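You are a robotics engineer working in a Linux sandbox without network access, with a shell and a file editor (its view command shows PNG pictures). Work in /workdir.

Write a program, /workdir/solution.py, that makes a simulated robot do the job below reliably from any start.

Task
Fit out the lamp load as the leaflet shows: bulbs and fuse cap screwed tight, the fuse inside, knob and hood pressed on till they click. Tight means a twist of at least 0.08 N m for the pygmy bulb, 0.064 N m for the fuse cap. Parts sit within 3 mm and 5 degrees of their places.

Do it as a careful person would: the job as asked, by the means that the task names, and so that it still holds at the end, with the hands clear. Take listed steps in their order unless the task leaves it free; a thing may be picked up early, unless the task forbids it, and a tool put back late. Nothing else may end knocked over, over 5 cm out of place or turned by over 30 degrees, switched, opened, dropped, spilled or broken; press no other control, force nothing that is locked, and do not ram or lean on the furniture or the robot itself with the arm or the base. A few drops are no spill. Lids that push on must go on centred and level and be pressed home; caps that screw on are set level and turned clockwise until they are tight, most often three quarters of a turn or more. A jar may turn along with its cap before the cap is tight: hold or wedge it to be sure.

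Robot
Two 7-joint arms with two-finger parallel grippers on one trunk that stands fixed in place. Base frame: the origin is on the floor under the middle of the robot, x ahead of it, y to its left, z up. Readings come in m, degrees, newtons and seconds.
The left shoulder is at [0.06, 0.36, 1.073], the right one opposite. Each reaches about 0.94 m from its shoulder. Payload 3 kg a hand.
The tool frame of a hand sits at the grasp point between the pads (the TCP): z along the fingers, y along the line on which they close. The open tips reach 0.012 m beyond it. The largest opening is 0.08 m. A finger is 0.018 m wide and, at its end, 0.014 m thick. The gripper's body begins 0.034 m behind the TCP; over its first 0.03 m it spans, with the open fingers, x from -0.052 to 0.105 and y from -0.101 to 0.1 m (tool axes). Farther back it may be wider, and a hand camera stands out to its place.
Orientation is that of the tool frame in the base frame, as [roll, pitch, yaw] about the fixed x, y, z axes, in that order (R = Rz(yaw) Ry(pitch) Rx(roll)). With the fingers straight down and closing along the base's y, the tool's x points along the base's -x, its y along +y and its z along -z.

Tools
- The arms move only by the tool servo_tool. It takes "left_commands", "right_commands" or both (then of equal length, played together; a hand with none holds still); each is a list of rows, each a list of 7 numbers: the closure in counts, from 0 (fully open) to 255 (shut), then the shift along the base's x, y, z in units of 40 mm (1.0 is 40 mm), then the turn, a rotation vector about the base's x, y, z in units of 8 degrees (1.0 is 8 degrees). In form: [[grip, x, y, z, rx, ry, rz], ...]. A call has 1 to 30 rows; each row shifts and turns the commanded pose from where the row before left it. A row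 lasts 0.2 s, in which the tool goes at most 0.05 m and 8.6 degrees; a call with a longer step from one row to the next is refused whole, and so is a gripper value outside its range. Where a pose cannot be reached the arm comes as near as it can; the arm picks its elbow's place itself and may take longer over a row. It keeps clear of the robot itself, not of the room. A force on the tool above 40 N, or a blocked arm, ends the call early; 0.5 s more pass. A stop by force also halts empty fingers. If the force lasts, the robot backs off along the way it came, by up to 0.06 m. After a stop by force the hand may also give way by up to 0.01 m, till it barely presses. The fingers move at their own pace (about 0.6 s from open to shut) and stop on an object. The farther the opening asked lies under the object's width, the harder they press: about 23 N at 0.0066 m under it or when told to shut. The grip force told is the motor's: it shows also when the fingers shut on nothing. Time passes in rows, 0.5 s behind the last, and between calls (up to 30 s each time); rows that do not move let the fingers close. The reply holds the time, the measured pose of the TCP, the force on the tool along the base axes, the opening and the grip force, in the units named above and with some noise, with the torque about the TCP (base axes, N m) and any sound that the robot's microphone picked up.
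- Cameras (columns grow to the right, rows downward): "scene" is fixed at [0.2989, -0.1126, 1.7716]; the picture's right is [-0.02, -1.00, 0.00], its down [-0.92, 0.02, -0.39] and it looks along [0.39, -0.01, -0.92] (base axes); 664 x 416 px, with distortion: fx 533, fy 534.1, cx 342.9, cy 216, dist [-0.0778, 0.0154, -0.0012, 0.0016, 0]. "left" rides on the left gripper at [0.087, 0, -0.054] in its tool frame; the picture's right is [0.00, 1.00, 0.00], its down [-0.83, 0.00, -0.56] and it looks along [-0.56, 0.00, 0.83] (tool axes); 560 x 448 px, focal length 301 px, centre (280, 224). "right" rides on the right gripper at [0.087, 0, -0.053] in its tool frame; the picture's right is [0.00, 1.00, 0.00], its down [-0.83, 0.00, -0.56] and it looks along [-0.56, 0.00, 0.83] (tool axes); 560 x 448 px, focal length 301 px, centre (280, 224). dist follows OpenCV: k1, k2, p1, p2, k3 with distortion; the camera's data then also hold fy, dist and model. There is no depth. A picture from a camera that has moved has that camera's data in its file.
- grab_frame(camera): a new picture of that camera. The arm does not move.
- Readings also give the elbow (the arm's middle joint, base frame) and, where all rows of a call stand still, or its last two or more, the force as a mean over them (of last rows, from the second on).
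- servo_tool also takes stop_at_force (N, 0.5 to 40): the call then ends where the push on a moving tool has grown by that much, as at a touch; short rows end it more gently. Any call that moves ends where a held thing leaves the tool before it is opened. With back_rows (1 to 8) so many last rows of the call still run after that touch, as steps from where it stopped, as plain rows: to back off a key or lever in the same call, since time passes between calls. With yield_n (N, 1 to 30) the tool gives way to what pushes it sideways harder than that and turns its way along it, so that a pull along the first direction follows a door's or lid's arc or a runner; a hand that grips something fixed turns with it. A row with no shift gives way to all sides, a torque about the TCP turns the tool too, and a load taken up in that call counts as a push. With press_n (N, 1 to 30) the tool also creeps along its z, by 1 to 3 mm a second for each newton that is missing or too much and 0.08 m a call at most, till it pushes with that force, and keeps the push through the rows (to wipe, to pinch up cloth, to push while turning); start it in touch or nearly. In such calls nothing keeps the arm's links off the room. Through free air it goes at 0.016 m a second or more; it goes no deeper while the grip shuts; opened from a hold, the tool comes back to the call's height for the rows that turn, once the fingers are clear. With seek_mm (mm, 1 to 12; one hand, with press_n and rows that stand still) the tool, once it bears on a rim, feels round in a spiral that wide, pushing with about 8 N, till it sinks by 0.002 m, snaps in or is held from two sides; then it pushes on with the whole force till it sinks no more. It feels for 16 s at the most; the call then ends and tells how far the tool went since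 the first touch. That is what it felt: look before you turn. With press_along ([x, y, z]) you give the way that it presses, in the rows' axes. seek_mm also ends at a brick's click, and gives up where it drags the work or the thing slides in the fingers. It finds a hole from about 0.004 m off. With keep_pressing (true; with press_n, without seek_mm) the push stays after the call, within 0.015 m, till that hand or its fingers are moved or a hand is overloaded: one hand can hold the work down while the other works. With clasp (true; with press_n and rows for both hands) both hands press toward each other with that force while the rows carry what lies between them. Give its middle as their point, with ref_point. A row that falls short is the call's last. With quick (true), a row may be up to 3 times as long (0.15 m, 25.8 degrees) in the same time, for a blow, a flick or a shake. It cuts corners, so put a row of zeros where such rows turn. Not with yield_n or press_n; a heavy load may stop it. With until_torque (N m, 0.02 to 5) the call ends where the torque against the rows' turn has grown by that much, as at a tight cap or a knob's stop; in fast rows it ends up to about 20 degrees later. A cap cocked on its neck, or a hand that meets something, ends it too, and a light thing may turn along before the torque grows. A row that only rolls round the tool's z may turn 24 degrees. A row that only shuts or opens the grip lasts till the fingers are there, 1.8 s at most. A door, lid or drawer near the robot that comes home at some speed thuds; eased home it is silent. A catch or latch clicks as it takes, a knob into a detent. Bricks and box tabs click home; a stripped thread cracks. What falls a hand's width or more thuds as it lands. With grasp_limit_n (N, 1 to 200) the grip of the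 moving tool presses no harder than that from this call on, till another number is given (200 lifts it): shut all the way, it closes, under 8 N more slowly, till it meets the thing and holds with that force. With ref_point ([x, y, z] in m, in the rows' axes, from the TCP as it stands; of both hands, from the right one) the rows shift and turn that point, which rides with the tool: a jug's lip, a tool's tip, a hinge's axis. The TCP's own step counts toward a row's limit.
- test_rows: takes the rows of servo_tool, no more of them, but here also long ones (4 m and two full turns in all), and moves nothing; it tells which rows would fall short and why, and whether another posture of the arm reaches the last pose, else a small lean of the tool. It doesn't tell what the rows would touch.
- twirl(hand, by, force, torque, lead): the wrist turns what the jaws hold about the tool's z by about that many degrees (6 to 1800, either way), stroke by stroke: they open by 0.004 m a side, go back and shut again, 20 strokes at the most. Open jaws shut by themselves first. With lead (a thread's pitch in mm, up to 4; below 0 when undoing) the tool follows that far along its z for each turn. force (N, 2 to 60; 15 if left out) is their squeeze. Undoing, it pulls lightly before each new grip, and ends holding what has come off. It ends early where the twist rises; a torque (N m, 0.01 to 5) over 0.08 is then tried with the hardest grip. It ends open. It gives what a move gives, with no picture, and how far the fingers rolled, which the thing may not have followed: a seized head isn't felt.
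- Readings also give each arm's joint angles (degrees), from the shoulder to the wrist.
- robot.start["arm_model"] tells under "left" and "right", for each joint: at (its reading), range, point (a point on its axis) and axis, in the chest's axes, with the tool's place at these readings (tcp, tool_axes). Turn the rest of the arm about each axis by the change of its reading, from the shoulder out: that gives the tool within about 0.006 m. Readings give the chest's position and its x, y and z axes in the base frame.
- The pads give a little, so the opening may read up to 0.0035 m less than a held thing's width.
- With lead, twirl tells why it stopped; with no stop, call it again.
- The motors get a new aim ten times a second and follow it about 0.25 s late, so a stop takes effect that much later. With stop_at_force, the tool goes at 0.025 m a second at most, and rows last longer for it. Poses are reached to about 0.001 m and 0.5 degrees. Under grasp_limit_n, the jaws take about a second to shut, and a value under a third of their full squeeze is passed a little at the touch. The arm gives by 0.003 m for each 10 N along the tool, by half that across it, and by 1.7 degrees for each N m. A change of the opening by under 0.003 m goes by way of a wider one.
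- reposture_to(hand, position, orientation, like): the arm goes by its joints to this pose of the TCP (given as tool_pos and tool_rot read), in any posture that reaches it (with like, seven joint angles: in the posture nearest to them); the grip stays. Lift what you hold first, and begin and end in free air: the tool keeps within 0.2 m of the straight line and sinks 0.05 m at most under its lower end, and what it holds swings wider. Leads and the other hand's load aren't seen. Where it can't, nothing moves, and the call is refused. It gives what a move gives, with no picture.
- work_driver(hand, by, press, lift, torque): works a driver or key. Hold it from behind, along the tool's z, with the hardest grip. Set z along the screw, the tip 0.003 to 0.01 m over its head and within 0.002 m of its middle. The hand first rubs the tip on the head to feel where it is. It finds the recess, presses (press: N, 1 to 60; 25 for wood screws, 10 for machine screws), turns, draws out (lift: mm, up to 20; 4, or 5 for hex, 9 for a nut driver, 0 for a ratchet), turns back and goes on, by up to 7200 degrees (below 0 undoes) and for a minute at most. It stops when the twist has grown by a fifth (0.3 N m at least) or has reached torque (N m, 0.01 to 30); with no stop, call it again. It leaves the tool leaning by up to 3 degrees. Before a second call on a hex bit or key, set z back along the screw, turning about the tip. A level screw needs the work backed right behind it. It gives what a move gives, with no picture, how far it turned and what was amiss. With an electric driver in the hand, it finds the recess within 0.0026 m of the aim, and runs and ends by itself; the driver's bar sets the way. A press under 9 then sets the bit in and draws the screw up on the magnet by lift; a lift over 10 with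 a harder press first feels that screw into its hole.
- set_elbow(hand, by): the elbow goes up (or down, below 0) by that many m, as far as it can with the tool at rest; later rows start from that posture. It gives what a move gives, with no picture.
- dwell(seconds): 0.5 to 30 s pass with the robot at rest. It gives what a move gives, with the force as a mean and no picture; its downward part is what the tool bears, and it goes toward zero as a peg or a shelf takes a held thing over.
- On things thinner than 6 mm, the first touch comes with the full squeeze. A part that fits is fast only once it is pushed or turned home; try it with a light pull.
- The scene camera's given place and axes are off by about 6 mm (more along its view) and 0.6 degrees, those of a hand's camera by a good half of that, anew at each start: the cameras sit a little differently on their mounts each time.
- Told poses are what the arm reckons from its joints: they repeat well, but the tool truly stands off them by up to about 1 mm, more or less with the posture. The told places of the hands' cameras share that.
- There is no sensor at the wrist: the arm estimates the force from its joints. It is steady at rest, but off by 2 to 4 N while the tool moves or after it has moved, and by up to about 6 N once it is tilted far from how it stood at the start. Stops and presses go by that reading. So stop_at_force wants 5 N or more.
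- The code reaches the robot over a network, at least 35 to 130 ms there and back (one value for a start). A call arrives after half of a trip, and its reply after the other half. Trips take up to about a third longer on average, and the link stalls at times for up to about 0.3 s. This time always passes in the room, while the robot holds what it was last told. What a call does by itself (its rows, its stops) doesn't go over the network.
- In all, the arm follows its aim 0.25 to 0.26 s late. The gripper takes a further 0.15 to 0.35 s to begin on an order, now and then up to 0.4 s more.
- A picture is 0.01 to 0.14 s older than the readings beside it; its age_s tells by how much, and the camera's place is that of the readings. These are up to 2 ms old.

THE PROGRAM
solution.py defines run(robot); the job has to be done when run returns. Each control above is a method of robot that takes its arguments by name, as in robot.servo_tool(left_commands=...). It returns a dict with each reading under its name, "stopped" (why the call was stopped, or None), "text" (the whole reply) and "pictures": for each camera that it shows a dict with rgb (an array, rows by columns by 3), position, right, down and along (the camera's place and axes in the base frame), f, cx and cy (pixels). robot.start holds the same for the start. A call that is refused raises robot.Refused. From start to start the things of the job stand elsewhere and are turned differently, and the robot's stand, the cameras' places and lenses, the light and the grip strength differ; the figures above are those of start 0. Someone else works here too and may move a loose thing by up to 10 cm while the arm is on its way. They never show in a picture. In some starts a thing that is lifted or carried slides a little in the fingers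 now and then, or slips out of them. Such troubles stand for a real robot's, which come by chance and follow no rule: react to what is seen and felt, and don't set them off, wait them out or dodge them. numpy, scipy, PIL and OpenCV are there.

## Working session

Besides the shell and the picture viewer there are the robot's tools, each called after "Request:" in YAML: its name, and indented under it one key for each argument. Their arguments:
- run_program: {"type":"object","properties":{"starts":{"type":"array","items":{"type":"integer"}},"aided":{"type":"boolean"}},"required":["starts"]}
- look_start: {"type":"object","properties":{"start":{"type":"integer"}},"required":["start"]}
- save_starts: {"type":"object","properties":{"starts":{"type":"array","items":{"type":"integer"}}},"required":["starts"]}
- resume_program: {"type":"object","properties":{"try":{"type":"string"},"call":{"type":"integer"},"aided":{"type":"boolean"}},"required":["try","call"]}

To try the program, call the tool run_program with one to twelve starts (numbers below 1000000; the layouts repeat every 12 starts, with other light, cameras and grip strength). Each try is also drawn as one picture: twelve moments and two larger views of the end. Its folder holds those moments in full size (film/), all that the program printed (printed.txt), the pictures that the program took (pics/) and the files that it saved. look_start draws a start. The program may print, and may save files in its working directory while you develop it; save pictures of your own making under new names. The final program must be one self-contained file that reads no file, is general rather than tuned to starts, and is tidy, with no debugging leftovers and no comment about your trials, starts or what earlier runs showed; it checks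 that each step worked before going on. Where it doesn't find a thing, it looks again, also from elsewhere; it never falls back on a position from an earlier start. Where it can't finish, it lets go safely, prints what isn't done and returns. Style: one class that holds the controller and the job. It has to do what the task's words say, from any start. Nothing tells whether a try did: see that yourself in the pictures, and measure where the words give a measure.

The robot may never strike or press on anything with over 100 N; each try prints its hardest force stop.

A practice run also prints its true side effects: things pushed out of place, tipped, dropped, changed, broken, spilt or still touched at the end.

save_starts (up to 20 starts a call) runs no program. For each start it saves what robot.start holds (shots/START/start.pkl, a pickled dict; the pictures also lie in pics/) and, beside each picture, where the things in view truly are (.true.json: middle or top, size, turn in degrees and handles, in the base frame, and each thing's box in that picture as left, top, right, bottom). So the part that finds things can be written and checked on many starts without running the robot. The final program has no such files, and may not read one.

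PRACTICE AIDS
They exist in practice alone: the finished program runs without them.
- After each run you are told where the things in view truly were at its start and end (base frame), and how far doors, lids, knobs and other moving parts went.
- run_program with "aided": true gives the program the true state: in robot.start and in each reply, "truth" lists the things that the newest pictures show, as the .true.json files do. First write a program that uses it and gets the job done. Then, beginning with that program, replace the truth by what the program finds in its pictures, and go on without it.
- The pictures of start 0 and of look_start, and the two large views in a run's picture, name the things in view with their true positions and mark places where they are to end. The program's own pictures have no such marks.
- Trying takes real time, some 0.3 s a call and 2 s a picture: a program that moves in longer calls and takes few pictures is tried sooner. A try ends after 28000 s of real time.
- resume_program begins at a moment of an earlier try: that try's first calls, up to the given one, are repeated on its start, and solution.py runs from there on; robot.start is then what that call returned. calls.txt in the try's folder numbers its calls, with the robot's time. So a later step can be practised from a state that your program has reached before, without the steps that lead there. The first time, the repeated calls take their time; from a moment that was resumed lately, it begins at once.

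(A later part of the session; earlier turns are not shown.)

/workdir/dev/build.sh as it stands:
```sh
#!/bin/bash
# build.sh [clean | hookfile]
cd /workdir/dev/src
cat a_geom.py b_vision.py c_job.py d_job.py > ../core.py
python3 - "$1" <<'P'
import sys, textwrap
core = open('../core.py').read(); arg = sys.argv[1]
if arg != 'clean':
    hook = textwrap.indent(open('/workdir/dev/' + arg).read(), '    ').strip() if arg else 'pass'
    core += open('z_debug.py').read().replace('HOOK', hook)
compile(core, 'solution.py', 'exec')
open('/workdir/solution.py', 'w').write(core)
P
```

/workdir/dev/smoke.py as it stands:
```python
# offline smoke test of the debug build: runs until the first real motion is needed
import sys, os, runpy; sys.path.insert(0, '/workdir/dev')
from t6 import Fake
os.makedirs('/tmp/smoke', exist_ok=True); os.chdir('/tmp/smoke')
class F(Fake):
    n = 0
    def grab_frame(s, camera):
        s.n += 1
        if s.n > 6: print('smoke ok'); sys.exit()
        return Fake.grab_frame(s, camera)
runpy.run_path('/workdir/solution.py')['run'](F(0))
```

```bash
cd /workdir/dev; cat src/a_geom.py src/b_vision.py
```

```text
"""Fit out the lamp load: three bulbs, the fuse, its cap, the knob and the hood.

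The left arm does the job with its hand camera. Every thing is modelled as a few convex
pieces, which serve to find it in pictures, to tell what hides it, and to keep the hand clear.
Poses are 4 x 4 matrices in metres; shapes are written in millimetres.
"""
from itertools import product
from types import SimpleNamespace as Record

import cv2
import numpy as np
from numpy.linalg import inv, norm
from scipy.optimize import least_squares
from scipy.spatial import ConvexHull
from scipy.spatial.transform import Rotation

MM = 1e-3
DEG = np.pi / 180


# ---------------------------------------------------------------- poses

def frame(position=(0, 0, 0), rotation=np.eye(3)):
    pose = np.eye(4)
    pose[:3, :3], pose[:3, 3] = rotation, position
    return pose


def shift(x=0.0, y=0.0, z=0.0):
    return frame((x, y, z))


def rotation_by(vector):
    return cv2.Rodrigues(np.array(vector, float))[0]


def turn(x=0.0, y=0.0, z=0.0):
    return frame(rotation=rotation_by(np.array([x, y, z]) * DEG))


def nudge(pose, step):
    """The pose shifted by step[:3] and turned about its own origin by step[3:]."""
    return frame(pose[:3, 3] + step[:3], rotation_by(step[3:]) @ pose[:3, :3])


def step_between(start, end):
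    vector = Rotation.from_matrix(end[:3, :3] @ start[:3, :3].T).as_rotvec()
    return np.r_[end[:3, 3] - start[:3, 3], vector]


def apply(pose, points):
    return np.asarray(points) @ pose[:3, :3].T + pose[:3, 3]


def hand_down(yaw, lean):
    """Fingers down and closing along y, leant forward by lean, then turned by yaw."""
    return turn(z=yaw) @ turn(y=180 - lean)


def heading(pose):
    return np.arctan2(-pose[0, 1], pose[1, 1]) / DEG


def tilt(pose):
    return np.arccos(np.clip(pose[2, 2], -1, 1)) / DEG


def upright(pose, height):
    return shift(pose[0, 3], pose[1, 3], height) @ turn(z=heading(pose))


def wrist_heading(tool):
    """The tool's heading, counted within the span that the last joint can turn."""
    return (heading(tool) - 110) % 360 - 250


def path_between(start, end, pace):
    """Poses from start to end, at most pace apart, that swing the wrist the way it can go."""
    first, last = wrist_heading(start), wrist_heading(end)
    lean = step_between(turn(z=-first) @ frame(rotation=start[:3, :3]), turn(z=-last) @ frame(rotation=end[:3, :3]))
    way = end[:3, 3] - start[:3, 3]
    count = int(max(norm(way) / pace, np.hypot(last - first, norm(lean) / DEG) / 8.4)) + 1
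    return [frame(start[:3, 3] + share * way) @ turn(z=first + share * (last - first))
            @ nudge(turn(z=-first) @ frame(rotation=start[:3, :3]), share * lean)
            for share in np.arange(1, count + 1) / count]


def grid(*spans, step):
    """All points, step apart, within the given (low, high) spans."""
    axes = [np.linspace(low, high, int((high - low) / step) // 2 * 2 + 1) if high - low >= 2 * step
            else [(low + high) / 2] for low, high in spans]
    return np.stack(np.meshgrid(*axes), -1).reshape(-1, len(spans))


# ---------------------------------------------------------------- shapes

def lathe(*profile, x=0.0, y=0.0):
    """Points of a round body from (radius, height) pairs."""
    angle = np.arange(32) * np.pi / 16
    return np.vstack([np.c_[x + r * np.cos(angle), y + r * np.sin(angle), np.full(32, z)]
                      for r, z in profile])


def block(xs, ys, zs):
    return np.array([(x, y, z) for x in xs for y in ys for z in zs], float)


def skin(points, triangles, spacing):
    """Evenly spread points on a surface of triangles."""
    found = []
    for a, b, c in points[triangles]:
        n = int(max(norm(b - a), norm(c - a), norm(c - b)) / spacing) + 1
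        i, j = np.nonzero(np.add.outer(np.arange(n + 1), np.arange(n + 1)) <= n)
        found.append(a + (np.outer(i, b - a) + np.outer(j, c - a)) / n)
    found = np.vstack(found)
    return found[np.unique(np.round(found / spacing), axis=0, return_index=True)[1]]


def shape(solids, marks=(), spacing=3.0):
    """A thing's model: convex solids, and flat marks whose outlines show on it."""
    solids = [np.asarray(points) * MM for points in solids]
    hulls = [ConvexHull(points) for points in solids]
    corners = np.vstack(solids)
    return Record(
        outlines=solids + [np.asarray(points) * MM for points in marks],
        planes=[np.unique(hull.equations.round(6), axis=0) for hull in hulls],
        bounds=[(points.min(0), points.max(0)) for points in solids],
        skin=np.vstack([skin(p, h.simplices, spacing * MM) for p, h in zip(solids, hulls)]),
        corners=corners, middle=(corners.min(0) + corners.max(0)) / 2, size=np.ptp(corners, axis=0))


SOCKETS = [(22, -44), (22, 44), (22, 0)]
HOLDER = (-29, 58)
SHAFT = (-29, -58)
RACK_HOLES = [-70.5, -23.5, 23.5, 70.5]

CASE = shape(
    [block((-51.6, 51.6), (-94, 94), (2.6, 37)),
     np.vstack([block((-1, 45), (-70.5, 70.5), (37, 40.6)), block((1.7, 42.3), (-67.8, 67.8), (44,))]),
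     lathe((7.8, 38.7), (7.8, 55.9), x=HOLDER[0], y=HOLDER[1]),
     lathe((10.9, 37), (10.9, 38.7), x=HOLDER[0], y=HOLDER[1]),
     lathe((2.9, 41), (2.9, 54.2), (2.3, 55.2), x=SHAFT[0], y=SHAFT[1]),
     lathe((5.25, 37), (5.25, 41), x=SHAFT[0], y=SHAFT[1])]
    + [lathe((13.5, 44), (13.5, 65), x=x, y=y) for x, y in SOCKETS],
    [lathe((13.5, 65), x=x, y=y) for x, y in SOCKETS], spacing=4)
RACK = shape([block((-95, 95), (-20, 20), (0, 16))], [block((-95, 95), (-20, 20), (16,))], spacing=4)
BULB = shape([lathe((7, 18.8), (13, 31.5), (13, 45.7), (11, 50), (7.3, 52.5), (2, 53.9)),
              lathe((2.9, 0), (6.6, 4.1), (6.6, 18.8))])
FUSE = shape([lathe((3.05, 0), (3.05, 31.4))], [lathe((3.05, 6)), lathe((3.05, 25.7))], spacing=2)
CAP = shape([lathe((11.6, 0), (11.6, 26.7))], [lathe((11.6, 26.7))])
KNOB = shape([lathe((12.1, 0), (12.1, 17.5))], [lathe((9.1, 18))])
HOOD = shape([block((-74, 74), (-26.5, 26.5), (0, 80))], spacing=4)
LEAFLET = shape([np.vstack([block((0, 3), (-420, 0), (0,)), block((140, 143), (-420, 0), (265,))]),
                 block((0, 193), (-420, 0), (0, 1.5))], spacing=8)

FINGER = shape([block((-9, 9), (0, 14), (-5, 12)),
                np.vstack([block((-9, 9), (8, 14.5), (-5,)), block((-11, 11), (19, 27), (-22,))]),
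                np.vstack([block((-11, 11), (19, 27), (-22,)), block((-11, 11), (12, 30), (-35,))])])
PAD_EDGES = np.array([[(-9, 41.5, -4.5), (-9, 46.8, -4.5)], [(-9, 40, -3), (-9, 40, 1)],
                      [(-7, 48.3, -4.5), (4, 48.3, -4.5)], [(7, 50.3, -2.5), (7, 50.3, 8.8)],
                      [(7, 41.5, 11.8), (7, 48.3, 11.8)]]) * MM
OPEN_PADS = Record(outlines=[*PAD_EDGES, *PAD_EDGES * (1, -1, 1)], planes=[], bounds=[])
PALM = shape([block((-22, 22), (-101, 101), (-105, -34)),
              block((-52, -22), (-18, 18), (-83, -45)),
              block((74, 113), (-19, 19), (-86, -47)),
              block((22, 90), (-10, 10), (-105, -70)),
              lathe((48, -105), (48, -150)),
              lathe((75, -150), (75, -270))], spacing=20)


def hand_bodies(tool, opening):
    """The gripper's (shape, pose) bodies."""
    return [(FINGER, tool @ shift(y=opening / 2)), (FINGER, tool @ turn(z=180) @ shift(y=opening / 2)),
            (PALM, tool)]


def gap(bodies, points, floor, enough):
    """The room between (shape, pose) bodies and some points or the floor, up to enough."""
    for model, pose in bodies:
        corners = apply(pose, model.corners)
        enough = min(enough, corners[:, 2].min() - floor)
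        local = points[points[:, 2] > corners[:, 2].min() - enough]
        local = apply(inv(pose), local[((local > corners.min(0) - enough) & (local < corners.max(0) + enough)).all(1)])
        for planes, (low, high) in zip(model.planes, model.bounds):
            if enough <= 0:
                return 0.0
            near = local[((local > low - enough) & (local < high + enough)).all(1)]
            enough = (near @ planes[:, :3].T + planes[:, 3]).max(1).min(initial=enough)
    return max(enough, 0.0)


# ---------------------------------------------------------------- pictures

def project(view, camera, points):
    seen = (points - camera[:3, 3]) @ camera[:3, :3]
    return view.centre + view.focal * seen[..., :2] / np.maximum(seen[..., 2:], 0.003)


def within(view, pixels, border):
    return ((pixels >= border) & (pixels < np.array(view.image.shape[1::-1]) - border)).all(-1)


def hidden(eye, points, model, pose, owners=-1):
    """Which points a thing hides from the eye; no solid hides the points that it owns."""
    start, points = apply(inv(pose), eye), apply(inv(pose), points)
    ends = points - (points - start) / norm(points - start, axis=1, keepdims=True) * 2.5 * MM
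    blocked = np.zeros(len(points), bool)
    for index, (planes, (low, high)) in enumerate(zip(model.planes, model.bounds)):
        near = ((np.minimum(start, ends) < high + MM) & (np.maximum(start, ends) > low - MM)).all(1)
        near &= ~blocked & (owners != index)
        if near.any():
            a = planes[:, :3] @ start + planes[:, 3] - 0.5 * MM
            b = ends[near] @ planes[:, :3].T + planes[:, 3] - 0.5 * MM
            crossing = a / np.where(a == b, 1e-12, a - b)
            enter = np.where((a > 0) & (b <= 0), crossing, 0).max(1)
            leave = np.where((a <= 0) & (b > 0), crossing, 1).min(1)
            blocked[near] = (enter < leave) & ~((a > 0) & (b > 0)).any(1)
    return blocked


def trace(view, camera, model, pose, others=(), spacing=3.0):
    """Visible points on a thing's outlines, in its own frame, with their normals in the picture."""
    points, normals, owners = [], [], []
    for index, piece in enumerate(model.outlines):
        pixels = project(view, camera, apply(pose, piece))
        depth = np.maximum(apply(inv(camera) @ pose, piece)[:, 2], 0.003)
        a = cv2.convexHull(pixels.astype(np.float32), returnPoints=False).ravel()
        b = np.roll(a, -1)
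        side = pixels[b] - pixels[a]
        length = norm(side, axis=1) + 1e-9
        run = np.r_[0, np.cumsum(length)]
        gap = max(spacing, run[-1] / 200)
        along = np.arange(gap / 2, run[-1], gap)
        k = np.searchsorted(run, along) - 1
        share = (along - run[k]) / length[k]
        share = share * depth[a[k]] / (share * depth[a[k]] + (1 - share) * depth[b[k]])
        points.append(piece[a[k]] + share[:, None] * (piece[b[k]] - piece[a[k]]))
        normals.append(np.c_[side[k, 1], -side[k, 0]] / length[k, None])
        owners.append(np.full(len(k), index))
    points, normals, owners = np.vstack(points), np.vstack(normals), np.concatenate(owners)
    placed = apply(pose, points)
    keep = within(view, project(view, camera, placed), 6)
    keep[keep] = ~hidden(camera[:3, 3], placed[keep], model, pose, owners[keep])
    for other in others:
        keep[keep] = ~hidden(camera[:3, 3], placed[keep], *other)
    return points[keep], normals[keep]


def nearest_edges(image, pixels, normals, reach):
    """For each pixel, how far along its normal the most likely edge lies, and its strength."""
    steps = np.arange(-reach - 1.5, reach + 1.51, 0.25)
    tangents = normals[:, ::-1] * (-1, 1)
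    profile = 0
    for aside in (-1, 0, 1):
        spots = (pixels + aside * tangents)[:, None] + steps[:, None] * normals[:, None]
        profile = profile + cv2.remap(image, spots.astype(np.float32), None, cv2.INTER_CUBIC) / 3
    slope, steps = norm(profile[:, 6:] - profile[:, :-6], axis=2), steps[3:-3]
    left, mid, right = slope[:, :-2], slope[:, 1:-1], slope[:, 2:]
    merit = np.sqrt(mid) * np.exp(-0.5 * (steps[1:-1] / reach) ** 2) * ((mid >= left) & (mid > right))
    best = (np.arange(len(pixels)), merit.argmax(1))
    bend = np.minimum(left[best] - 2 * mid[best] + right[best], -1e-9)
    offsets = steps[1:-1][best[1]] + 0.125 * (left[best] - right[best]) / bend
    return offsets, mid[best] * (merit[best] > 0)


def read_picture(picture):
    """A picture with its camera, and maps that tell for eight directions how clear its edges are."""
    axes = np.array([picture['right'], picture['down'], picture['along']]).T
    image = cv2.GaussianBlur(picture['rgb'].astype(np.float32), (0, 0), 0.6)
    dx, dy = (cv2.Sobel(image, -1, *order) * 0.1875 for order in ((1, 0), (0, 1)))
    slopes = [norm(dx * np.cos(a) + dy * np.sin(a), axis=2) for a in np.arange(8, dtype=np.float32) * (np.pi / 8)]
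    grain = float(np.median(slopes[0]))
    edges = [np.clip((slopes[k] - slopes[k - 4] - grain) / (slopes[k] + 5), 0, 1) for k in range(8)]
    return Record(image=image, grain=grain, edges=np.array([cv2.dilate(e, np.ones((3, 3))) for e in edges]),
                  camera=frame(picture['position'], Rotation.from_matrix(axes).as_matrix()),
                  focal=picture['f'], centre=np.array([picture['cx'], picture['cy']]) - 0.5)


def tints(view, grey):
    """Masks of the colours that tell the things apart; grey is the colour of the worktop."""
    red, green, blue = np.log((view.image + 4) / (grey + 4)).transpose(2, 0, 1)
    around = cv2.medianBlur(view.image[..., 1].astype(np.uint8), 41).astype(np.float32)
    lighter = np.log((view.image[..., 1] + 4) / (around + 4))
    plain = (red - blue < 0.4) & (blue - red < 0.2)
    return dict(blue=blue - red > 0.35,
                red=(red - green > 0.7) & (red - green > 2.5 * (green - blue)),
                brown=(red - blue > 0.3) & (red - green < 1.6 * (green - blue)),
                pale=plain & (lighter > 0.12),
                plain=plain & (np.abs(lighter) > 0.1))


def leeway(pose, millimetres, degrees, pivot=None):
    """How far a pose may be off: spreads along and about the pivot frame's axes, as steps of the pose."""
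    pivot = frame(pose[:3, 3]) if pivot is None else pivot
    axes, arm = pivot[:3, :3], pose[:3, 3] - pivot[:3, 3]
    steps = np.block([[axes, np.cross(axes.T, arm).T], [np.zeros((3, 3)), axes]])
    return steps * np.r_[np.multiply(millimetres, MM), np.multiply(degrees, DEG)]


def fit(model, start, freedom, views, others, mount, reaches, mount_freedom=np.zeros(6)):
    """Fit a model's outlines to the edges of some views; if the camera's mount is free, the open pads too.

    Gives the pose, the mount, the share of the visible outline that lies on edges, and its length.
    """
    def unpack(x):
        return nudge(start, freedom @ x[:6]), mount @ nudge(np.eye(4), mount_freedom * x[6:])

    def misses(x):
        pose, mounted = unpack(x)
        return np.concatenate([
            ((project(view, view.camera @ mounted, apply(pose if moves else view.tool, points)) - found) * normals).sum(1)
            for view, moves, points, normals, found in matches])

    x = np.zeros(12)
    free = np.flatnonzero(np.r_[norm(freedom, axis=0), mount_freedom])
    for reach in reaches:
        pose, mounted = unpack(x)
        matches, clear, scale = [], [], []
        for view, moves in product(views, (True, False) if mount_freedom.any() else (True,)):
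            camera = view.camera @ mounted
            body = (model, pose, view.fingers + others) if moves else (OPEN_PADS, view.tool)
            points, normals = trace(view, camera, *body)
            if len(points):
                placed = apply(body[1], points)
                pixels = project(view, camera, placed)
                offsets, strength = nearest_edges(view.image, pixels, normals, reach)
                matches.append((view, moves, points, normals, pixels + offsets[:, None] * normals))
                clear.append(np.clip((strength - 2 * view.grain - 1) / 6, 0, 1))
                scale.append(0.3 + 0.15 * MM * view.focal / norm(placed - camera[:3, 3], axis=1))
        if not matches:
            return Record(pose=start, mount=mount, support=0.0, seen=0)
        clear, scale = np.concatenate(clear), np.concatenate(scale)
        miss = misses(x)
        slopes = np.array([(misses(x + 0.01 * np.eye(12)[k]) - miss) / 0.01 for k in free]).T
        step = np.zeros(len(free))
        for width in (reach / 2, reach / 3, reach / 4, reach / 6, reach / 6):
            weight = clear / (2 * scale) ** 2 / (1 + ((miss + slopes @ step) / np.maximum(scale, width)) ** 2)
            step = -np.linalg.solve((slopes.T * weight) @ slopes + np.eye(len(free)),
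                                    (slopes.T * weight) @ miss + x[free])
        x[free] += step
    pose, mounted = unpack(x)
    return Record(pose=pose, mount=mounted, seen=len(clear),
                  support=float(np.mean(clear * (np.abs(misses(x)) < 2 * scale))))


def scan(model, stances, spots, views, others, mount):
    """Try a model in each stance at each spot; gives the poses that match the edges best, best first."""
    results = []
    cells = np.floor((spots - spots.min(0, initial=9)) / (0.05, 0.05, 0.03))
    for cell, stance in product(np.unique(cells, axis=0), stances):
        local = spots[(cells == cell).all(1)]
        scores, count = np.zeros(len(local)), 0
        for view in views:
            camera = view.camera @ mount
            points, normals = trace(view, camera, model, frame(local.mean(0)) @ stance, view.fingers + others, 4)
            some = slice(None, None, len(points) // 60 + 1)
            ways = np.round(np.arctan2(normals[some, 1], normals[some, 0]) * 8 / np.pi).astype(int) % 8
            pixels = project(view, camera, local[:, None] + apply(stance, points[some]))
            u, v = np.clip(np.round(pixels), 0, np.array(view.image.shape[1::-1]) - 1).astype(int).T
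            scores += view.edges[ways[:, None], v, u].sum(0)
            count += len(ways)
        results.append((scores.max() / (count + 4 * len(views)), frame(local[scores.argmax()]) @ stance))
    return [pose for _, pose in sorted(results, key=lambda result: -result[0])]


def fit_to_blob(model, contour, view, camera):
    """The upright poses in which a model's silhouette best matches a blob's hull."""
    angle = np.arange(24) * np.pi / 12
    ways = np.array([np.cos(angle), np.sin(angle)])

    def placed(x):
        return frame(x[:3]) @ turn(z=x[3] / DEG)

    def misses(x):
        return (project(view, camera, apply(placed(x), model)) @ ways).max(0) - (contour @ ways).max(0)

    ray = camera[:3, :3] @ np.r_[(contour.mean(0) - view.centre) / view.focal, 1]
    middle = camera[:3, 3] + ray * view.focal * norm(np.ptp(model, axis=0)) / norm(np.ptp(contour, axis=0))
    best = min((least_squares(misses, np.r_[middle, yaw * DEG], x_scale=(1, 1, 1, 10)) for yaw in (0, 45, 90, 135)),
               key=lambda result: result.cost)
    return [placed(best.x), placed(best.x) @ turn(z=180)]
```

```bash
cd /workdir/dev; cat src/c_job.py
```

```text
# ---------------------------------------------------------------- the job

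def kind(name, model, tint, width, holds, squeeze, clear, mouth, rest, home, pitch=0.0, twist=None):
    """A kind of part, from millimetres.

    holds are the heights at which it may be gripped. The other heights are those of its foot over
    the worktop: clear of all beneath, at the mouth of its seat, set in, and screwed or pressed home.
    """
    return dict(name=name, model=model, tint=tint, squeeze=squeeze, holds=np.multiply(holds, MM), width=width * MM,
                clear=clear * MM, mouth=mouth * MM, rest=rest * MM, home=home * MM, pitch=pitch * MM, twist=twist)


BULB_KIND = kind('bulb', BULB, 'pale', 25.4, (44, 41), 15, clear=65, mouth=65, rest=56, home=49, pitch=2.82, twist=0.11)
FUSE_KIND = kind('fuse', FUSE, 'plain', 6, (31,), 12, clear=55.9, mouth=55.9, rest=45, home=39)
CAP_KIND = kind('fuse cap', CAP, 'red', 23.5, (24, 21), 15, clear=71, mouth=55.9, rest=50.5, home=47.5, pitch=1.5, twist=0.09)
KNOB_KIND = kind('knob', KNOB, 'pale', 24, (17.5, 19), 200, clear=55.2, mouth=55.2, rest=41, home=41)
HOOD_KIND = kind('hood', HOOD, 'brown', 53, (70,), 200, clear=103, mouth=44, rest=37, home=37)

OPEN = 0.08
REACH = 0.707
ROOMY = 6 * MM
WORK_AREA = ((-0.19, 0.19), (-0.23, 0.23))
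VIEWPOINTS = [((-0.045, -0.01, 0.02), 0.42, 0, -5), ((-0.02, 0.06, 0.035), 0.28, 35, 0),
              ((0, 0, 0.035), 0.21, -20, 22), ((0, 0, 0.035), 0.22, -90, 10), ((-0.03, -0.09, 0.035), 0.32, -50, 0)]


class LampLoadFitter:
    """Drives the left arm through the leaflet's steps and keeps track of where everything is."""

    def __init__(self, robot):
        self.robot = robot
        self.reply = robot.start
        self.aim = self.measured()
        self.opening = OPEN
        self.clicked = False
        self.shoulder = np.add(robot.start['chest position'], robot.start['arm_model']['left']['point'][0])
        self.eye = inv(self.aim) @ read_picture(robot.start['pictures']['left']).camera
        self.mount = np.eye(4)
        self.origin = None
        self.floor = -np.inf
        self.grey = None

        def thing(**facts):
            return Record(parent=None, local=None, level=None, done=False, **facts)

        self.hand = thing(name='hand')
        self.case = thing(name='case', model=CASE, tint='blue')
        self.rack = thing(name='rack', model=RACK, tint='brown')
        self.leaflet = thing(name='leaflet', model=LEAFLET, tint=None)
        self.bulbs = [thing(seat=socket, **BULB_KIND) for socket in SOCKETS]
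        self.fuse = thing(seat=HOLDER, **FUSE_KIND)
        self.cap = thing(seat=HOLDER, **CAP_KIND)
        self.knob = thing(seat=SHAFT, **KNOB_KIND)
        self.hood = thing(seat=SOCKETS[2], **HOOD_KIND)
        self.parts = [*self.bulbs, self.fuse, self.cap, self.knob, self.hood]
        self.things = [self.case, self.rack, self.hood, self.leaflet, *self.parts[:-1]]

    # ------------------------------------------------------------ where things are

    def pose_of(self, thing):
        return thing.local if thing.parent is None else self.pose_of(thing.parent) @ thing.local

    def put(self, thing, pose, parent=None):
        thing.parent = parent
        thing.local = pose if parent is None else inv(self.pose_of(parent)) @ pose

    def seat_of(self, part, height):
        return self.case.local @ shift(part.seat[0] * MM, part.seat[1] * MM, height) @ turn(z=-90)

    def is_located(self, thing):
        return thing.local is not None and (thing.parent is None or self.is_located(thing.parent))

    def located(self, *but):
        return [thing for thing in self.things if self.is_located(thing) and not any(thing is b for b in but)]

    def screens(self, thing):
        """The bodies that can hide a thing from the camera."""
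        return [(other.model, self.pose_of(other)) for other in self.located(thing, self.hood, self.leaflet)]

    def obstacles(self, *but):
        return np.vstack([np.zeros((0, 3))] + [apply(self.pose_of(thing), thing.model.skin)
                                               for thing in self.located(*but) if thing.parent is not self.hand])

    def load(self):
        return [part for part in self.parts if part.parent is self.hand]

    # ------------------------------------------------------------ moving

    def measured(self, side='left'):
        rotation = Rotation.from_euler('xyz', self.reply[f'{side}_tool_rot'], degrees=True)
        return frame(self.reply[f'{side}_tool_pos'], rotation.as_matrix())

    def row(self, step=np.zeros(6)):
        return [round(255 * (1 - self.opening / OPEN)), *step[:3] / 0.04, *step[3:] / DEG / 8]

    def rows_to(self, goal, pace):
        rows = []
        for pose in path_between(self.aim, goal, pace):
            step = step_between(self.aim, pose)
            step[:3] = step[:3].round(4)  # the arm takes its shifts in tenths of a millimetre
            rows.append(self.row(step))
            self.aim = nudge(self.aim, step)
        return rows

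    def play(self, rows, **options):
        """Play rows on the left arm; False if something stopped them."""
        for first in range(0, len(rows), 30):
            self.reply = self.robot.servo_tool(left_commands=rows[first:first + 30], **options)
            self.clicked |= any(line.startswith('heard') and ('snap' in line or 'click' in line)
                                for line in self.reply['text'].splitlines())
            self.hand.local = self.measured()
            if self.reply['stopped']:
                self.aim = self.measured()
                return False
        return True

    def move(self, goal, pace=0.01, **options):
        return self.play(self.rows_to(goal, pace) + [self.row()], **options)

    def settle(self, goal):
        """Go to a pose close by and take out most of what the arm lacks of it."""
        self.move(goal, 0.004)
        for _ in range(2):
            miss = step_between(self.measured(), goal)
            if norm(miss[:2]) < 0.5 * MM and abs(miss[2]) < MM and norm(miss[3:]) < 0.7 * DEG:
                break
            self.aim = nudge(self.aim, -0.5 * miss)
            self.move(goal, 0.004)

    def lower(self, goal, pace, force):
        """Go on to the goal until something resists twice; gives how far above the goal the hand ends."""
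        for _ in range(2):
            if self.play(self.rows_to(goal, pace), stop_at_force=force) or self.push() > 0.6 * force:
                break
        return self.measured()[2, 3] - goal[2, 3]

    def push(self):
        return self.reply['left_contact_force'][2]

    def set_fingers(self, opening, **options):
        self.opening = opening
        self.play([self.row()], **options)

    def travel(self, goal, opening=None):
        """Go to a pose in free air by the lowest way that is clear; False if stopped on the way."""
        points = self.obstacles()
        width = max(self.reply['left_grip_width'], opening or 0)
        pace = 0.03 if self.load() else 0.045

        def is_clear(tool):
            bodies = hand_bodies(tool, width) + [(part.model, tool @ part.local) for part in self.load()]
            return gap(bodies, points, self.floor, 9 * MM) > 8 * MM

        for height in min(self.aim[2, 3], goal[2, 3]) + np.arange(0, 0.3, 0.01):
            start, end = (shift(z=max(0, height - pose[2, 3])) @ pose for pose in (self.aim, goal))
            if all(is_clear(tool) for tool in [start, *path_between(start, end, 0.012)]):
                break
        else:
            raise RuntimeError('there is no clear way for the hand')
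        rows = self.rows_to(start, 0.015) + [self.row()] if height > self.aim[2, 3] else []
        self.opening = self.opening if opening is None else opening
        rows += self.rows_to(end, pace) + [self.row()]
        if height > goal[2, 3]:
            rows += self.rows_to(goal, 0.015) + [self.row()]
        return self.play(rows + [self.row()])

    def park_right_hand(self):
        way = self.shoulder * (1, -1, 1) + (0.39, -0.04, 0.01) - self.measured('right')[:3, 3]
        count = int(norm(way) / 0.045) + 1
        self.robot.servo_tool(right_commands=[[0, *way / count / 0.04, 0, 0, 0]] * count)

    # ------------------------------------------------------------ looking

    def look(self):
        view = read_picture(self.robot.grab_frame(camera='left')['pictures']['left'])
        view.tool = self.hand.local = view.camera @ inv(self.eye)
        view.fingers = hand_bodies(view.tool, self.reply['left_grip_width'])[:2]
        return view

    def look_at(self, target, distance, yaw, lean):
        tool = hand_down(yaw, lean)
        tool[:3, 3] = target - apply(tool @ self.eye, (0, 0, distance))
        for _ in range(2):
            if self.travel(tool, OPEN):
                break
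        return self.look()

    def look_round(self, viewpoints):
        return [self.look_at(self.origin + offset, *rest) for offset, *rest in viewpoints]

    def find_case(self):
        """Find the blue case, then measure it and the camera's mount from several sides."""
        for ahead, aside in ((0.7, -0.3), (0.65, -0.1), (0.6, -0.5), (0.55, -0.3)):
            view = self.look_at(self.shoulder + (ahead, aside, -0.3), 0.42, 0, -5)
            blue = tints(view, np.median(view.image.reshape(-1, 3), axis=0))['blue']
            blobs = cv2.findContours(blue.astype(np.uint8), cv2.RETR_EXTERNAL, cv2.CHAIN_APPROX_NONE)[0]
            fits = [fit(CASE, pose, leeway(pose, (10, 10, 20), (1, 1, 4)), [view], [], self.mount, (6, 4, 3, 2))
                    for blob in sorted(blobs, key=cv2.contourArea)[-3:] if cv2.contourArea(blob) > 1000
                    for pose in fit_to_blob(CASE.outlines[0], blob[:, 0].astype(float), view, view.camera)]
            best = max(fits, key=lambda result: result.support * (result.seen > 100), default=None)
            if best and best.support > 0.65:
                break
        else:
            raise RuntimeError('the case was not found')
        pose = self.case.local = upright(best.pose, best.pose[2, 3])
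        self.origin, self.floor = pose[:3, 3], pose[2, 3]
        views = [view] + self.look_round(VIEWPOINTS[1:])
        best = fit(CASE, pose, leeway(pose, (10, 10, 10), (0.1, 0.1, 3)), views, [], self.mount,
                   (20, 14, 10, 7, 5, 3, 2, 2), np.repeat([4 * MM, 0.6 * DEG], 3))
        if best.support < 0.6:
            raise RuntimeError('the case could not be measured')
        self.case.local, self.mount = best.pose, best.mount
        self.floor = self.case.level = best.pose[2, 3]
        u, v = project(view, view.camera, self.origin + grid(*WORK_AREA, (0, 0), step=0.01)).astype(int).T
        self.grey = np.median(view.image[v.clip(0, view.image.shape[0] - 1), u.clip(0, view.image.shape[1] - 1)], axis=0)
        return views

    def refine(self, thing, pose, views):
        """Fit a thing that rests somewhere, starting close to its pose."""
        if thing.level is None:
            freedom = leeway(pose, (3, 3, 2), (8, 8, 8), frame(apply(pose, thing.model.middle)))
        else:
            freedom = leeway(pose, (3, 3, 0.4), (0.15, 0.15, 2))
        result = fit(thing.model, pose, freedom, views, self.screens(thing), self.mount, (4, 3, 2, 2))
        result.support *= result.seen / (result.seen + 3)
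        return result

    def track(self, thing, views):
        """Follow a thing that should be about where it was; False if it isn't seen there."""
        if not self.is_located(thing):
            return False
        pose = self.pose_of(thing)
        pose = pose if thing.level is None else upright(pose, thing.level)
        step = 2 * min(norm(view.camera[:3, 3] - pose[:3, 3]) / view.focal for view in views)
        spots = pose[:3, 3] + grid((-4 * MM, 4 * MM), (-4 * MM, 4 * MM), (0, 0), step=min(step, 2 * MM))
        guess = scan(thing.model, [frame(rotation=pose[:3, :3])], spots, views, self.screens(thing), self.mount)[0]
        best, other = self.refine(thing, pose, views), self.refine(thing, guess, views)
        best = other if other.support > best.support + 0.03 else best
        if best.support > 0.45:
            self.put(thing, best.pose, thing.parent)
        return best.support > 0.45

    def likely_places(self, thing, views):
        """Where to try a thing, the likeliest first: (spots, stances, what it would rest on)."""
        if thing is self.leaflet:
            spots = self.origin + grid((-0.2, 0.15), (-0.3, -0.18), (0, 0), step=3 * MM)
            yield spots * (1, 1, 0) + (0, 0, self.floor), [turn(z=yaw) for yaw in range(-9, 10, 3)], None
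            return
        if thing.name in ('bulb', 'fuse') and self.rack.local is not None:
            for hole in sorted(apply(self.rack.local, [(hole * MM, 0, 0) for hole in RACK_HOLES]), key=norm):
                spot = np.array([(*hole[:2], self.floor + 4 * MM)])
                if all(norm(self.pose_of(other)[:3, 3] - spot) > 0.01 for other in self.located()):
                    yield spot, [np.eye(4)], self.rack
        spots = (self.origin + grid(*WORK_AREA, (0, 0), step=2.5 * MM)) * (1, 1, 0) + (0, 0, self.floor)
        votes = np.zeros(len(spots))
        for view in views:
            mask = cv2.dilate(tints(view, self.grey)[thing.tint].astype(np.uint8), np.ones((13, 13)))
            pixels = project(view, view.camera @ self.mount, spots + (0, 0, thing.model.middle[2]))
            seen = within(view, pixels, 1)
            votes[seen] += mask[tuple(pixels[seen].astype(int).T[::-1])] - 0.6
        span = dict(case=360, rack=180, hood=180).get(thing.name, 1)
        yield spots[votes > 0], [turn(z=yaw) for yaw in range(0, span, 4)], None

    def search(self, thing, views):
        """Look for a thing all over the work area."""
        thing.local = None
        for spots, stances, parent in self.likely_places(thing, views):
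            tries = scan(thing.model, stances, spots, views, self.screens(thing), self.mount)[:5]
            thing.level = spots[0, 2] if tries else None
            best = max((self.refine(thing, pose, views) for pose in tries), key=lambda r: r.support, default=None)
            if best and best.support > 0.5:
                self.put(thing, best.pose, parent)
                return True
        return False

    def survey(self, views=None):
        """Bring the places of the loose things up to date; look from all sides if one has moved."""
        loose = [thing for thing in self.things if not thing.done]
        if views is None:
            views = self.look_round(VIEWPOINTS[:1])
            if all(self.track(thing, views) for thing in loose if thing is not self.leaflet and thing is not self.fuse):
                return
            views += self.look_round(VIEWPOINTS[1:])
        missing = []
        for thing in loose:
            if not self.track(thing, views):
                if thing is self.case or thing is self.rack:
                    self.search(thing, views)
                else:
                    missing.append(thing)
        for thing in missing:
            thing.local = None
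        for thing in missing:
            self.search(thing, views)
```

```bash
cd /workdir/dev; cat src/d_job.py; cat src/z_debug.py
```

```text
    def track_in_hand(self, part, view):
        """Follow a held part between the pads; False if it isn't seen.

        One view tells little of its depth, so a slide straight down is preferred to any other.
        """
        pose, others = self.pose_of(part), self.screens(part)
        spots = pose[:3, 3] + grid((0, 0), (0, 0), (-0.014, 0.004), step=0.4 * MM)
        guess = scan(part.model, [frame(rotation=pose[:3, :3])], spots, [view], others, self.mount)[0]
        best = max((fit(part.model, start, leeway(start, (0.3, 0.3, 2), (0.5, 0.5, 0.5)), [view], others,
                        self.mount, (3, 2, 2)) for start in (pose, guess)), key=lambda result: result.support)
        if best.support < 0.75:
            stances = [frame(rotation=view.tool[:3, :3]) @ turn(y=pitch) @ part.local for pitch in range(-24, 25, 4)]
            spots = apply(view.tool, grid((-0.012, 0.012), (0, 0), (-0.012, 0.012), step=0.7 * MM))
            for guess in scan(part.model, stances, spots, [view], others, self.mount)[:4]:
                freedom = leeway(guess, (3, 0.5, 3), (1, 6, 1), view.tool)
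                slid = fit(part.model, guess, freedom, [view], others, self.mount, (3, 2, 2))
                best = slid if slid.support > best.support + 0.15 else best
        if best.support > 0.35:
            self.put(part, best.pose, self.hand)
        return best.support > 0.35

    def track_on_rim(self, part):
        """Correct a held part's pose while its foot stands on the rim of its seat, which tells its depth."""
        view = self.look()
        if self.track_in_hand(part, view) and self.track(self.case, [view]):
            pose, ray = self.pose_of(part), self.pose_of(part)[:3, 3] - (view.camera @ self.mount)[:3, 3]
            pose = frame(ray * (self.seat_of(part, part.mouth)[2, 3] - pose[2, 3]) / ray[2]) @ pose
            freedom = leeway(pose, (2, 2, 0.1), (8, 8, 8))
            best = fit(part.model, pose, freedom, [view], self.screens(part), self.mount, (6, 4, 3, 2, 2))
            if best.support > 0.6:
                self.put(part, best.pose, self.hand)

    def height_in_seat(self, part, view, expected):
        """How high a part's foot stands in its seat, or None if the part isn't seen there."""
        self.track(self.case, [view])
        others = self.screens(part)
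        spots = self.seat_of(part, expected)[:3, 3] + grid((0, 0), (0, 0), (-6 * MM, 6 * MM), step=0.5 * MM)
        stance = frame(rotation=self.seat_of(part, 0)[:3, :3])
        pose = scan(part.model, [stance], spots, [view], others, self.mount)[0]
        best = fit(part.model, pose, leeway(pose, (0.3, 0.3, 3), (1, 1, 0.5)), [view], others, self.mount, (3, 2, 2))
        if best.support < 0.4:
            return None
        height = apply(inv(self.case.local), best.pose[:3, 3])[2]
        self.put(part, self.seat_of(part, height), self.case)
        return height

    # ------------------------------------------------------------ planning

    def awkwardness(self, tool):
        """How badly a pose suits the arm; infinite where the arm can't take it."""
        wrist = apply(tool, (0, 0, -0.207)) - self.shoulder
        along = wrist @ tool[:3, 2]
        stretch = np.hypot(along, norm(wrist - along * tool[:3, 2]) - 0.088)
        swing = wrist_heading(tool) - np.arctan2(wrist[1], wrist[0]) / DEG
        if stretch > REACH or not -198 < swing < 108:
            return np.inf
        return abs(swing) / 150 + 30 * max(stretch - 0.69, 0)

    def crowding(self, tool, opening, points):
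        """How cramped the hand is at a pose and on the way down to it; infinite where it would touch."""
        room = ROOMY
        for lift in (0, 0.012, 0.025):
            room = gap(hand_bodies(shift(z=lift) @ tool, opening), points, self.floor, room)
            if room < 1.3 * MM:
                return np.inf
        return ROOMY / room - 1

    def best_turn(self, part, pose, grasp, opening, points):
        """The best way round for a grasp on a part at some pose: (cost, spin about the part's axis)."""
        spins = (0, 180) if part is self.hood else range(0, 360, 10)
        middle = apply(pose, [part.model.middle])
        best = (np.inf, None)
        for cost, spin in sorted((self.awkwardness(pose @ turn(z=spin) @ grasp), spin) for spin in spins):
            if cost >= best[0]:
                break
            tool = pose @ turn(z=spin) @ grasp
            cost += self.crowding(tool, opening, points)
            cost += any(hidden(apply(tool, self.eye[:3, 3]), middle, *body)[0]
                        for body in self.screens(part) if body[0] is not CASE and body[0] is not RACK)
            best = min(best, (cost, spin), key=lambda option: option[0])
        return best

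    def best_stroke(self, part, grasp, points):
        """The widest free swing for screwing with a grasp: (cost, first spin, degrees)."""
        spins = np.arange(160, -50, -4)
        tools = [self.seat_of(part, part.home) @ turn(z=spin) @ grasp for spin in spins]
        costs = np.array([self.awkwardness(tool) for tool in tools])
        for k in np.flatnonzero(np.isfinite(costs)):
            costs[k] += self.crowding(tools[k], part.width + 7 * MM, points)
        return min((30 / count + 0.15 * costs[k:k + count + 1].max(), spins[k], 4 * count)
                   for count in range(5, 25) for k in range(len(spins) - count))

    def best_at_seat(self, part, grasp):
        points = self.obstacles(part)
        if part.pitch:
            return self.best_stroke(part, grasp, points)[:2]
        return self.best_turn(part, self.seat_of(part, part.rest), grasp, part.width + 10 * MM, points)

    def grasps(self, part):
        """The grasps that may be used on a part, in its own frame, with their costs."""
        if part is self.hood:
            return [(abs(lean - 30) / 40 + aside / 0.04, shift(x=-aside, z=part.holds[0]) @ hand_down(0, lean))
                    for lean in range(25, 51, 5) for aside in (0.015, 0.025, 0.035, 0.045, 0.055)]
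        return [(abs(lean - 18) / 40 + rank / 3, shift(z=hold) @ hand_down(0, lean))
                for lean in range(10, 41, 5) for rank, hold in enumerate(part.holds)]

    def plan_pick(self, part):
        """The grasp that suits both where a part is and where it goes, with its spin."""
        points = self.obstacles()
        best = (np.inf, None, None)
        for cost, grasp in sorted(self.grasps(part), key=lambda option: option[0]):
            if cost >= best[0]:
                break
            here, spin = self.best_turn(part, self.pose_of(part), grasp, part.width + 14 * MM, points)
            if cost + here < best[0]:
                cost += here + self.best_at_seat(part, grasp)[0]
                best = min(best, (cost, grasp, spin), key=lambda option: option[0])
        if best[1] is None:
            raise RuntimeError(f'the {part.name} cannot be gripped where it is')
        return best[1:]

    # ------------------------------------------------------------ handling

    def holds(self, part):
        return abs(self.reply['left_grip_width'] - part.width) < 3.5 * MM and self.reply['left_grasp_force'] > 3

    def forget(self, part):
        part.parent = part.local = None

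    def rise(self, height=0.045):
        self.move(shift(z=height) @ self.aim, 0.012)

    def pick(self, part):
        """Grip a loose part, looking at it on the way down; leaves it in the hand if that worked."""
        grasp, spin = self.plan_pick(part)
        opening = part.width + 14 * MM

        def tool(lift=0.0):
            return shift(z=lift) @ self.pose_of(part) @ turn(z=spin) @ grasp

        if not self.travel(tool(0.045), opening):
            return
        views = [self.look()]
        if not self.track(part, views):
            return
        self.play(self.rows_to(tool(0.032), 0.007))
        if self.lower(tool(), 0.005, 8) < 2 * MM:
            self.play([self.row()])
            views.append(self.look())
            if self.track(part, views[1:]) and self.track(part, views):
                self.settle(tool())
                self.set_fingers(0, grasp_limit_n=part.squeeze)
                if self.holds(part):
                    held = inv(self.hand.local) @ self.pose_of(part) @ turn(z=spin)
                    part.parent, part.local = self.hand, shift(y=-held[1, 3]) @ held
                    return
                self.set_fingers(opening)
        self.rise()

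    def set_in(self, part):
        """Carry the held part over its seat, line it up by sight and lower it in."""
        grasp = inv(part.local)
        cost, spin = self.best_at_seat(part, grasp)
        if cost == np.inf:
            raise RuntimeError(f'the {part.name} cannot be brought to its seat')

        def tool(height):
            return self.seat_of(part, height) @ turn(z=spin) @ inv(part.local)

        arrived = self.travel(tool(part.clear + 12 * MM))
        for height in (part.clear + 4 * MM, part.mouth + 2.5 * MM, part.mouth + 2.5 * MM, part.mouth + 2.5 * MM):
            if not self.holds(part):
                return self.forget(part)
            view = self.look()
            if not (arrived and self.track_in_hand(part, view) and self.track(self.case, [view])):
                return
            slide = step_between(grasp, inv(part.local))
            if norm(slide[:3]) > 4 * MM or norm(slide[3:]) > 5 * DEG:
                return
            miss = step_between(self.seat_of(part, height), self.pose_of(part))
            if norm(miss[:2]) < 0.4 * MM and abs(miss[2]) < 2 * MM and height < part.mouth + 3 * MM:
                break
            self.settle(tool(height))
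        depth = part.rest if part.pitch or part is self.fuse else part.mouth - 5 * MM
        short = self.lower(tool(depth), 1.5 * MM, 7)
        if not self.holds(part):
            return self.forget(part)
        if short > 2.5 * MM:
            if part is self.fuse:
                self.track_on_rim(part)
            return self.rise(0.02)
        if part.pitch:
            degrees = self.best_stroke(part, grasp, self.obstacles(part))[2]
            self.swing(part, degrees, part.pitch * degrees / 360)
        elif part is not self.fuse:
            self.press(tool(part.home))
        self.put(part, self.seat_of(part, apply(inv(self.case.local), self.pose_of(part)[:3, 3])[2]), self.case)
        self.set_fingers(part.width + 7 * MM)

    def swing(self, part, degrees, sink, **options):
        """Turn the hand clockwise about a part's seat while it sinks; False if it was stopped."""
        axis = frame(self.seat_of(part, 0)[:3, 3])
        end = shift(z=-sink) @ axis @ turn(z=-degrees) @ inv(axis) @ self.aim
        return self.play(self.rows_to(end, 0.01), **options)

    def screw(self, part):
        """Screw a part in, stroke by stroke, till it is down and the pads slip on it."""
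        points = self.obstacles(part)
        plans = [(cost + self.best_stroke(part, grasp, points)[0], k) for k, (cost, grasp) in enumerate(self.grasps(part))]
        grasp = self.grasps(part)[min(plans)[1]][1]
        cost, spin, degrees = self.best_stroke(part, grasp, points)
        if cost == np.inf:
            raise RuntimeError(f'there is no room to turn the {part.name}')
        height, opening = part.local[2, 3], part.width + 7 * MM
        sink = part.pitch * degrees / 360

        def tool(by=0):
            return self.seat_of(part, height) @ turn(z=spin - by) @ grasp

        change = step_between(self.aim, tool(degrees))
        if norm(change[:3]) > 2 * MM or norm(change[3:5]) > 4 * DEG or abs(change[5]) > 9 * DEG:
            self.rise(0.03)
            self.travel(shift(z=0.03) @ tool(), opening)
            self.lower(tool(), 0.005, 8)
        def stroke(by, sink=0.0, **options):
            self.opening = opening
            rows = [self.row()] + self.rows_to(tool(), 0.01)
            self.opening = 0
            self.play(rows + [self.row()], grasp_limit_n=squeeze)
            return self.swing(part, by, sink, **options)

        squeeze = part.squeeze
        while height is not None and height > part.home + 0.8 * MM:
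            before = height
            for _ in range(min(int(np.ceil((height - part.home) / sink)), 300 // degrees)):
                stroke(degrees, sink)
                height = max(height - sink, part.home)
            expected, height = height, self.height_in_seat(part, self.look(), height)
            if height is not None and height > part.home + 1.5 * MM and height > (before + expected) / 2:
                height = None
        while height is not None and squeeze < 24 and not part.done:
            for _ in range(int(np.ceil(max(height - part.home + 0.4 * MM, 0) / sink))):
                stroke(degrees)
            part.done = not stroke(min(degrees, 40), until_torque=part.twist)
            # A stop by torque swings the hand back a little, so the last stroke slips on unstopped.
            stroke(min(degrees, 60))
            height, squeeze = self.height_in_seat(part, self.look(), part.home), squeeze + 2
            part.done &= height is not None and height < part.home + 0.8 * MM
        self.set_fingers(opening)
        self.rise()
        if not part.done:
            raise RuntimeError(f'the {part.name} does not screw tight')

    def press(self, goal):
        """Push down toward the goal and past it, till there is a click or the push is firm."""
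        self.clicked = False
        self.play(self.rows_to(shift(z=2 * MM) @ goal, 1.5 * MM), stop_at_force=20)
        for _ in range(12):
            if self.clicked or self.push() > 24:
                break
            self.move(shift(z=-1.5 * MM) @ self.aim, 1.5 * MM)
        self.move(shift(z=max(self.push(), 0) * 0.2 * MM) @ self.aim)

    def check_seated(self, part):
        self.rise()
        height = self.height_in_seat(part, self.look(), part.home)
        part.done = height is not None and height < part.home + 1.5 * MM
        if not part.done:
            raise RuntimeError(f'the {part.name} is not home')

    def assemble(self, part):
        """Take one part through to its place, going back a step whenever one fails."""
        for _ in range(16):
            if part.done:
                return
            if part.parent is self.hand:
                self.set_in(part)
            elif part.parent is self.case and part.pitch:
                self.screw(part)
            elif part.parent is self.case:
                self.check_seated(part)
            else:
                self.survey()
                if not self.is_located(part):
                    raise RuntimeError(f'the {part.name} was not found')
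                self.pick(part)
        raise RuntimeError(f'the {part.name} could not be fitted')

    def withdraw(self):
        self.travel(shift(*self.shoulder + (0.5, -0.15, -0.03)) @ hand_down(0, 0), OPEN)

    def begin(self):
        self.park_right_hand()
        self.survey(self.find_case())

    def run(self):
        try:
            self.begin()
            for part in self.parts:
                self.assemble(part)
        except (RuntimeError, self.robot.Refused) as trouble:
            print(f'Stopped: {trouble}. Not done:', ', '.join(part.name for part in self.parts if not part.done))
        self.withdraw()


def run(robot):
    LampLoadFitter(robot).run()


# ================================================================ DEBUG (dev only)
import time as _time, pickle as _pickle, copy as _copy, json as _json
_LOG = open('log.txt', 'w'); _TR = open('truth.jsonl', 'w')
def _f(T): return '(%.1f %.1f %.1f) h%.1f t%.1f' % (*(T[:3, 3] * 1e3), heading(T), tilt(T))
def _log(*a): print(*a, file=_LOG, flush=True)
_NAMES = {'bulb': 'pygmy bulb', 'fuse': 'slim fuse', 'fuse cap': 'fuse cap', 'knob': 'cream knob', 'hood': 'amber hood', 'case': 'lamp load case', 'rack': 'bulb rack', 'leaflet': 'leaflet'}
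class _Robot:
    def __init__(s, r): s.r = r; s.start = r.start; s.Refused = r.Refused; s.n = 0; s.truth = []; s.t = 0; s.job = None
    def __getattr__(s, name):
        def call(**kw):
            o = getattr(s.r, name)(**kw); s.n += 1
            if 'truth' in o and name == 'grab_frame': s.truth = o['truth']; print(_json.dumps([s.n, s.truth]), file=_TR, flush=True)
            if 'left_tool_pos' in o:
                s.t = o['t']
                extra = [l[:150] for l in o['text'].split('\n') if not l.startswith(('left', 'right', 'chest', 't:', 'stops so'))]
                _log('   #%d %.0fs %s%d' % (s.n, o['t'], name[:5], len(kw.get('left_commands', []))), {k: v for k, v in kw.items() if 'commands' not in k} or '',
                     '(%.1f %.1f %.1f)' % tuple(np.array(o['left_tool_pos']) * 1e3), '%.0f/%.0f' % (o['left_tool_rot'][1], o['left_tool_rot'][2] % 360 - 180), 'F', *o['left_contact_force'], 'Mz', o['left_moment'][2], 'w%.1f' % (o['left_grip_width'] * 1e3), o['left_grasp_force'], ('off %.1f %.1f %.1f|%.1f %.1f %.1f' % tuple(step_between(s.job.aim, frame(o['left_tool_pos'], Rotation.from_euler('xyz', o['left_tool_rot'], degrees=True).as_matrix())) / np.repeat([MM, DEG], 3))) if name == 'servo_tool' else '', extra or '')
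            else: _log('   #%d %s' % (s.n, name))
            return o
        return call
_fits = []
_fit = fit
def fit(*a, **k):
    r = _fit(*a, **k); _fits.append(r); return r
class _Debug(LampLoadFitter):
    resumed = False
    def begin(s):
        if not s.resumed: LampLoadFitter.begin(s)
    def truth(s, thing):
        c = [t for t in s.robot.truth if t['name'] == _NAMES[thing.name]]
        if not c: return ''
        if not s.is_located(thing): return 'TRUE ' + str([(t['centre'], t['tilt']) for t in c])
        m = apply(s.pose_of(thing), thing.model.middle)
        t = min(c, key=lambda t: norm(np.array(t['centre']) - m))
        return 'err(%.1f %.1f %.1f) true yaw %s tilt %s' % (*((m - t['centre']) * 1e3), t['yaw'], t['tilt']) + (' rel(%.1f %.1f %.1f)' % tuple((t['centre'] - s.hand.local[:3, 3]) * 1e3) if thing.parent is s.hand else '')
    def save(s, tag):
        d = {k: v for k, v in s.__dict__.items() if k != 'robot'}
        d['reply'] = {k: v for k, v in d['reply'].items() if k != 'pictures'}
        ms = {id(v): k for k, v in globals().items() if k in ('CASE', 'RACK', 'BULB', 'FUSE', 'CAP', 'KNOB', 'HOOD', 'LEAFLET')}
        class P(_pickle.Pickler):
            def persistent_id(self, o): return ms.get(id(o))
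        P(open('state_%03d.pkl' % s.robot.n, 'wb')).dump(d)
    def restore(s, path):
        class U(_pickle.Unpickler):
            def persistent_load(self, k): return globals()[k]
        s.__dict__.update(U(open('/workdir/runs/' + path, 'rb')).load()); s.robot.n = int(path[-7:-4])
        s.resumed = True
def _wrap(name, step):
    orig = getattr(LampLoadFitter, name, None)
    if orig is None: return
    def f(s, *a, **k):
        thing = a[0] if a and hasattr(a[0], 'name') else None
        if step:
            _log('>> %s %s #%d %.0fs wall %.0f' % (name, thing.name if thing else '', s.robot.n, s.robot.t, _time.time() - _T0)); s.save(name)
        del _fits[:]; t0 = _time.time()
        r = orig(s, *a, **k)
        if not step:
            _log(' %s %s ->' % (name, thing.name if thing else ''), round(r * 1e3, 2) if isinstance(r, float) else (r if isinstance(r, (bool, np.bool_)) or r is None else ''), ' '.join('%.2f/%d' % (x.support, x.seen) for x in _fits[:7]),
                 *([_f(s.pose_of(thing)) if s.is_located(thing) else 'LOST', ('inhand ' + _f(thing.local) if thing.parent is s.hand else ''), s.truth(thing)] if thing else []), 'cpu %.1f' % (_time.time() - t0) if _time.time() - t0 > 0.6 else '')
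        return r
    setattr(_Debug, name, f)
for _n in ('find_case', 'survey', 'pick', 'set_in', 'screw', 'press', 'check_seated', 'withdraw', 'push_home', 'put_down', 'unscrew'): _wrap(_n, True)
for _n in ('track', 'search', 'track_in_hand', 'height_in_seat', 'plan_pick', 'track_on_rim'): _wrap(_n, False)
_T0 = _time.time()
def run(robot):
    job = _Debug.__new__(_Debug); job.robot = _Robot(robot); job.robot.job = job
    if robot.start['t'] == 0: job.__init__(job.robot)
    HOOK
    job.run()
    _log('END %.0fs wall %.0f' % (job.robot.t, _time.time() - _T0), [p.done for p in job.parts])
    print('t %.0f wall %.0f calls %d' % (job.robot.t, _time.time() - _T0, job.robot.n))
```

```bash
cd /workdir/dev; ./build.sh; python3 smoke.py 2>&1 | tail -5; for s in 5 6 7 8 9 10; do echo == $s; grep -c "^>> set_in" ../runs/018_start$s/log.txt; grep "False\|None\|LOST\|END" ../runs/018_start$s/log.txt | cut -c1-150 | grep -v "^ track .*False  *LOST" | head -8; done
```

```text
smoke ok
== 5
7
END 266s wall 343 [True, True, True, np.True_, True, np.True_, np.True_]
== 6
7
END 258s wall 347 [True, True, True, np.True_, True, np.True_, np.True_]
== 7
7
END 274s wall 332 [True, True, True, np.True_, True, np.True_, np.True_]
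== 8
7
END 259s wall 352 [True, True, True, np.True_, True, np.True_, np.True_]
== 9
7
END 258s wall 348 [True, True, True, np.True_, True, np.True_, np.True_]
== 10
7
END 258s wall 324 [True, True, True, np.True_, True, np.True_, np.True_]
```

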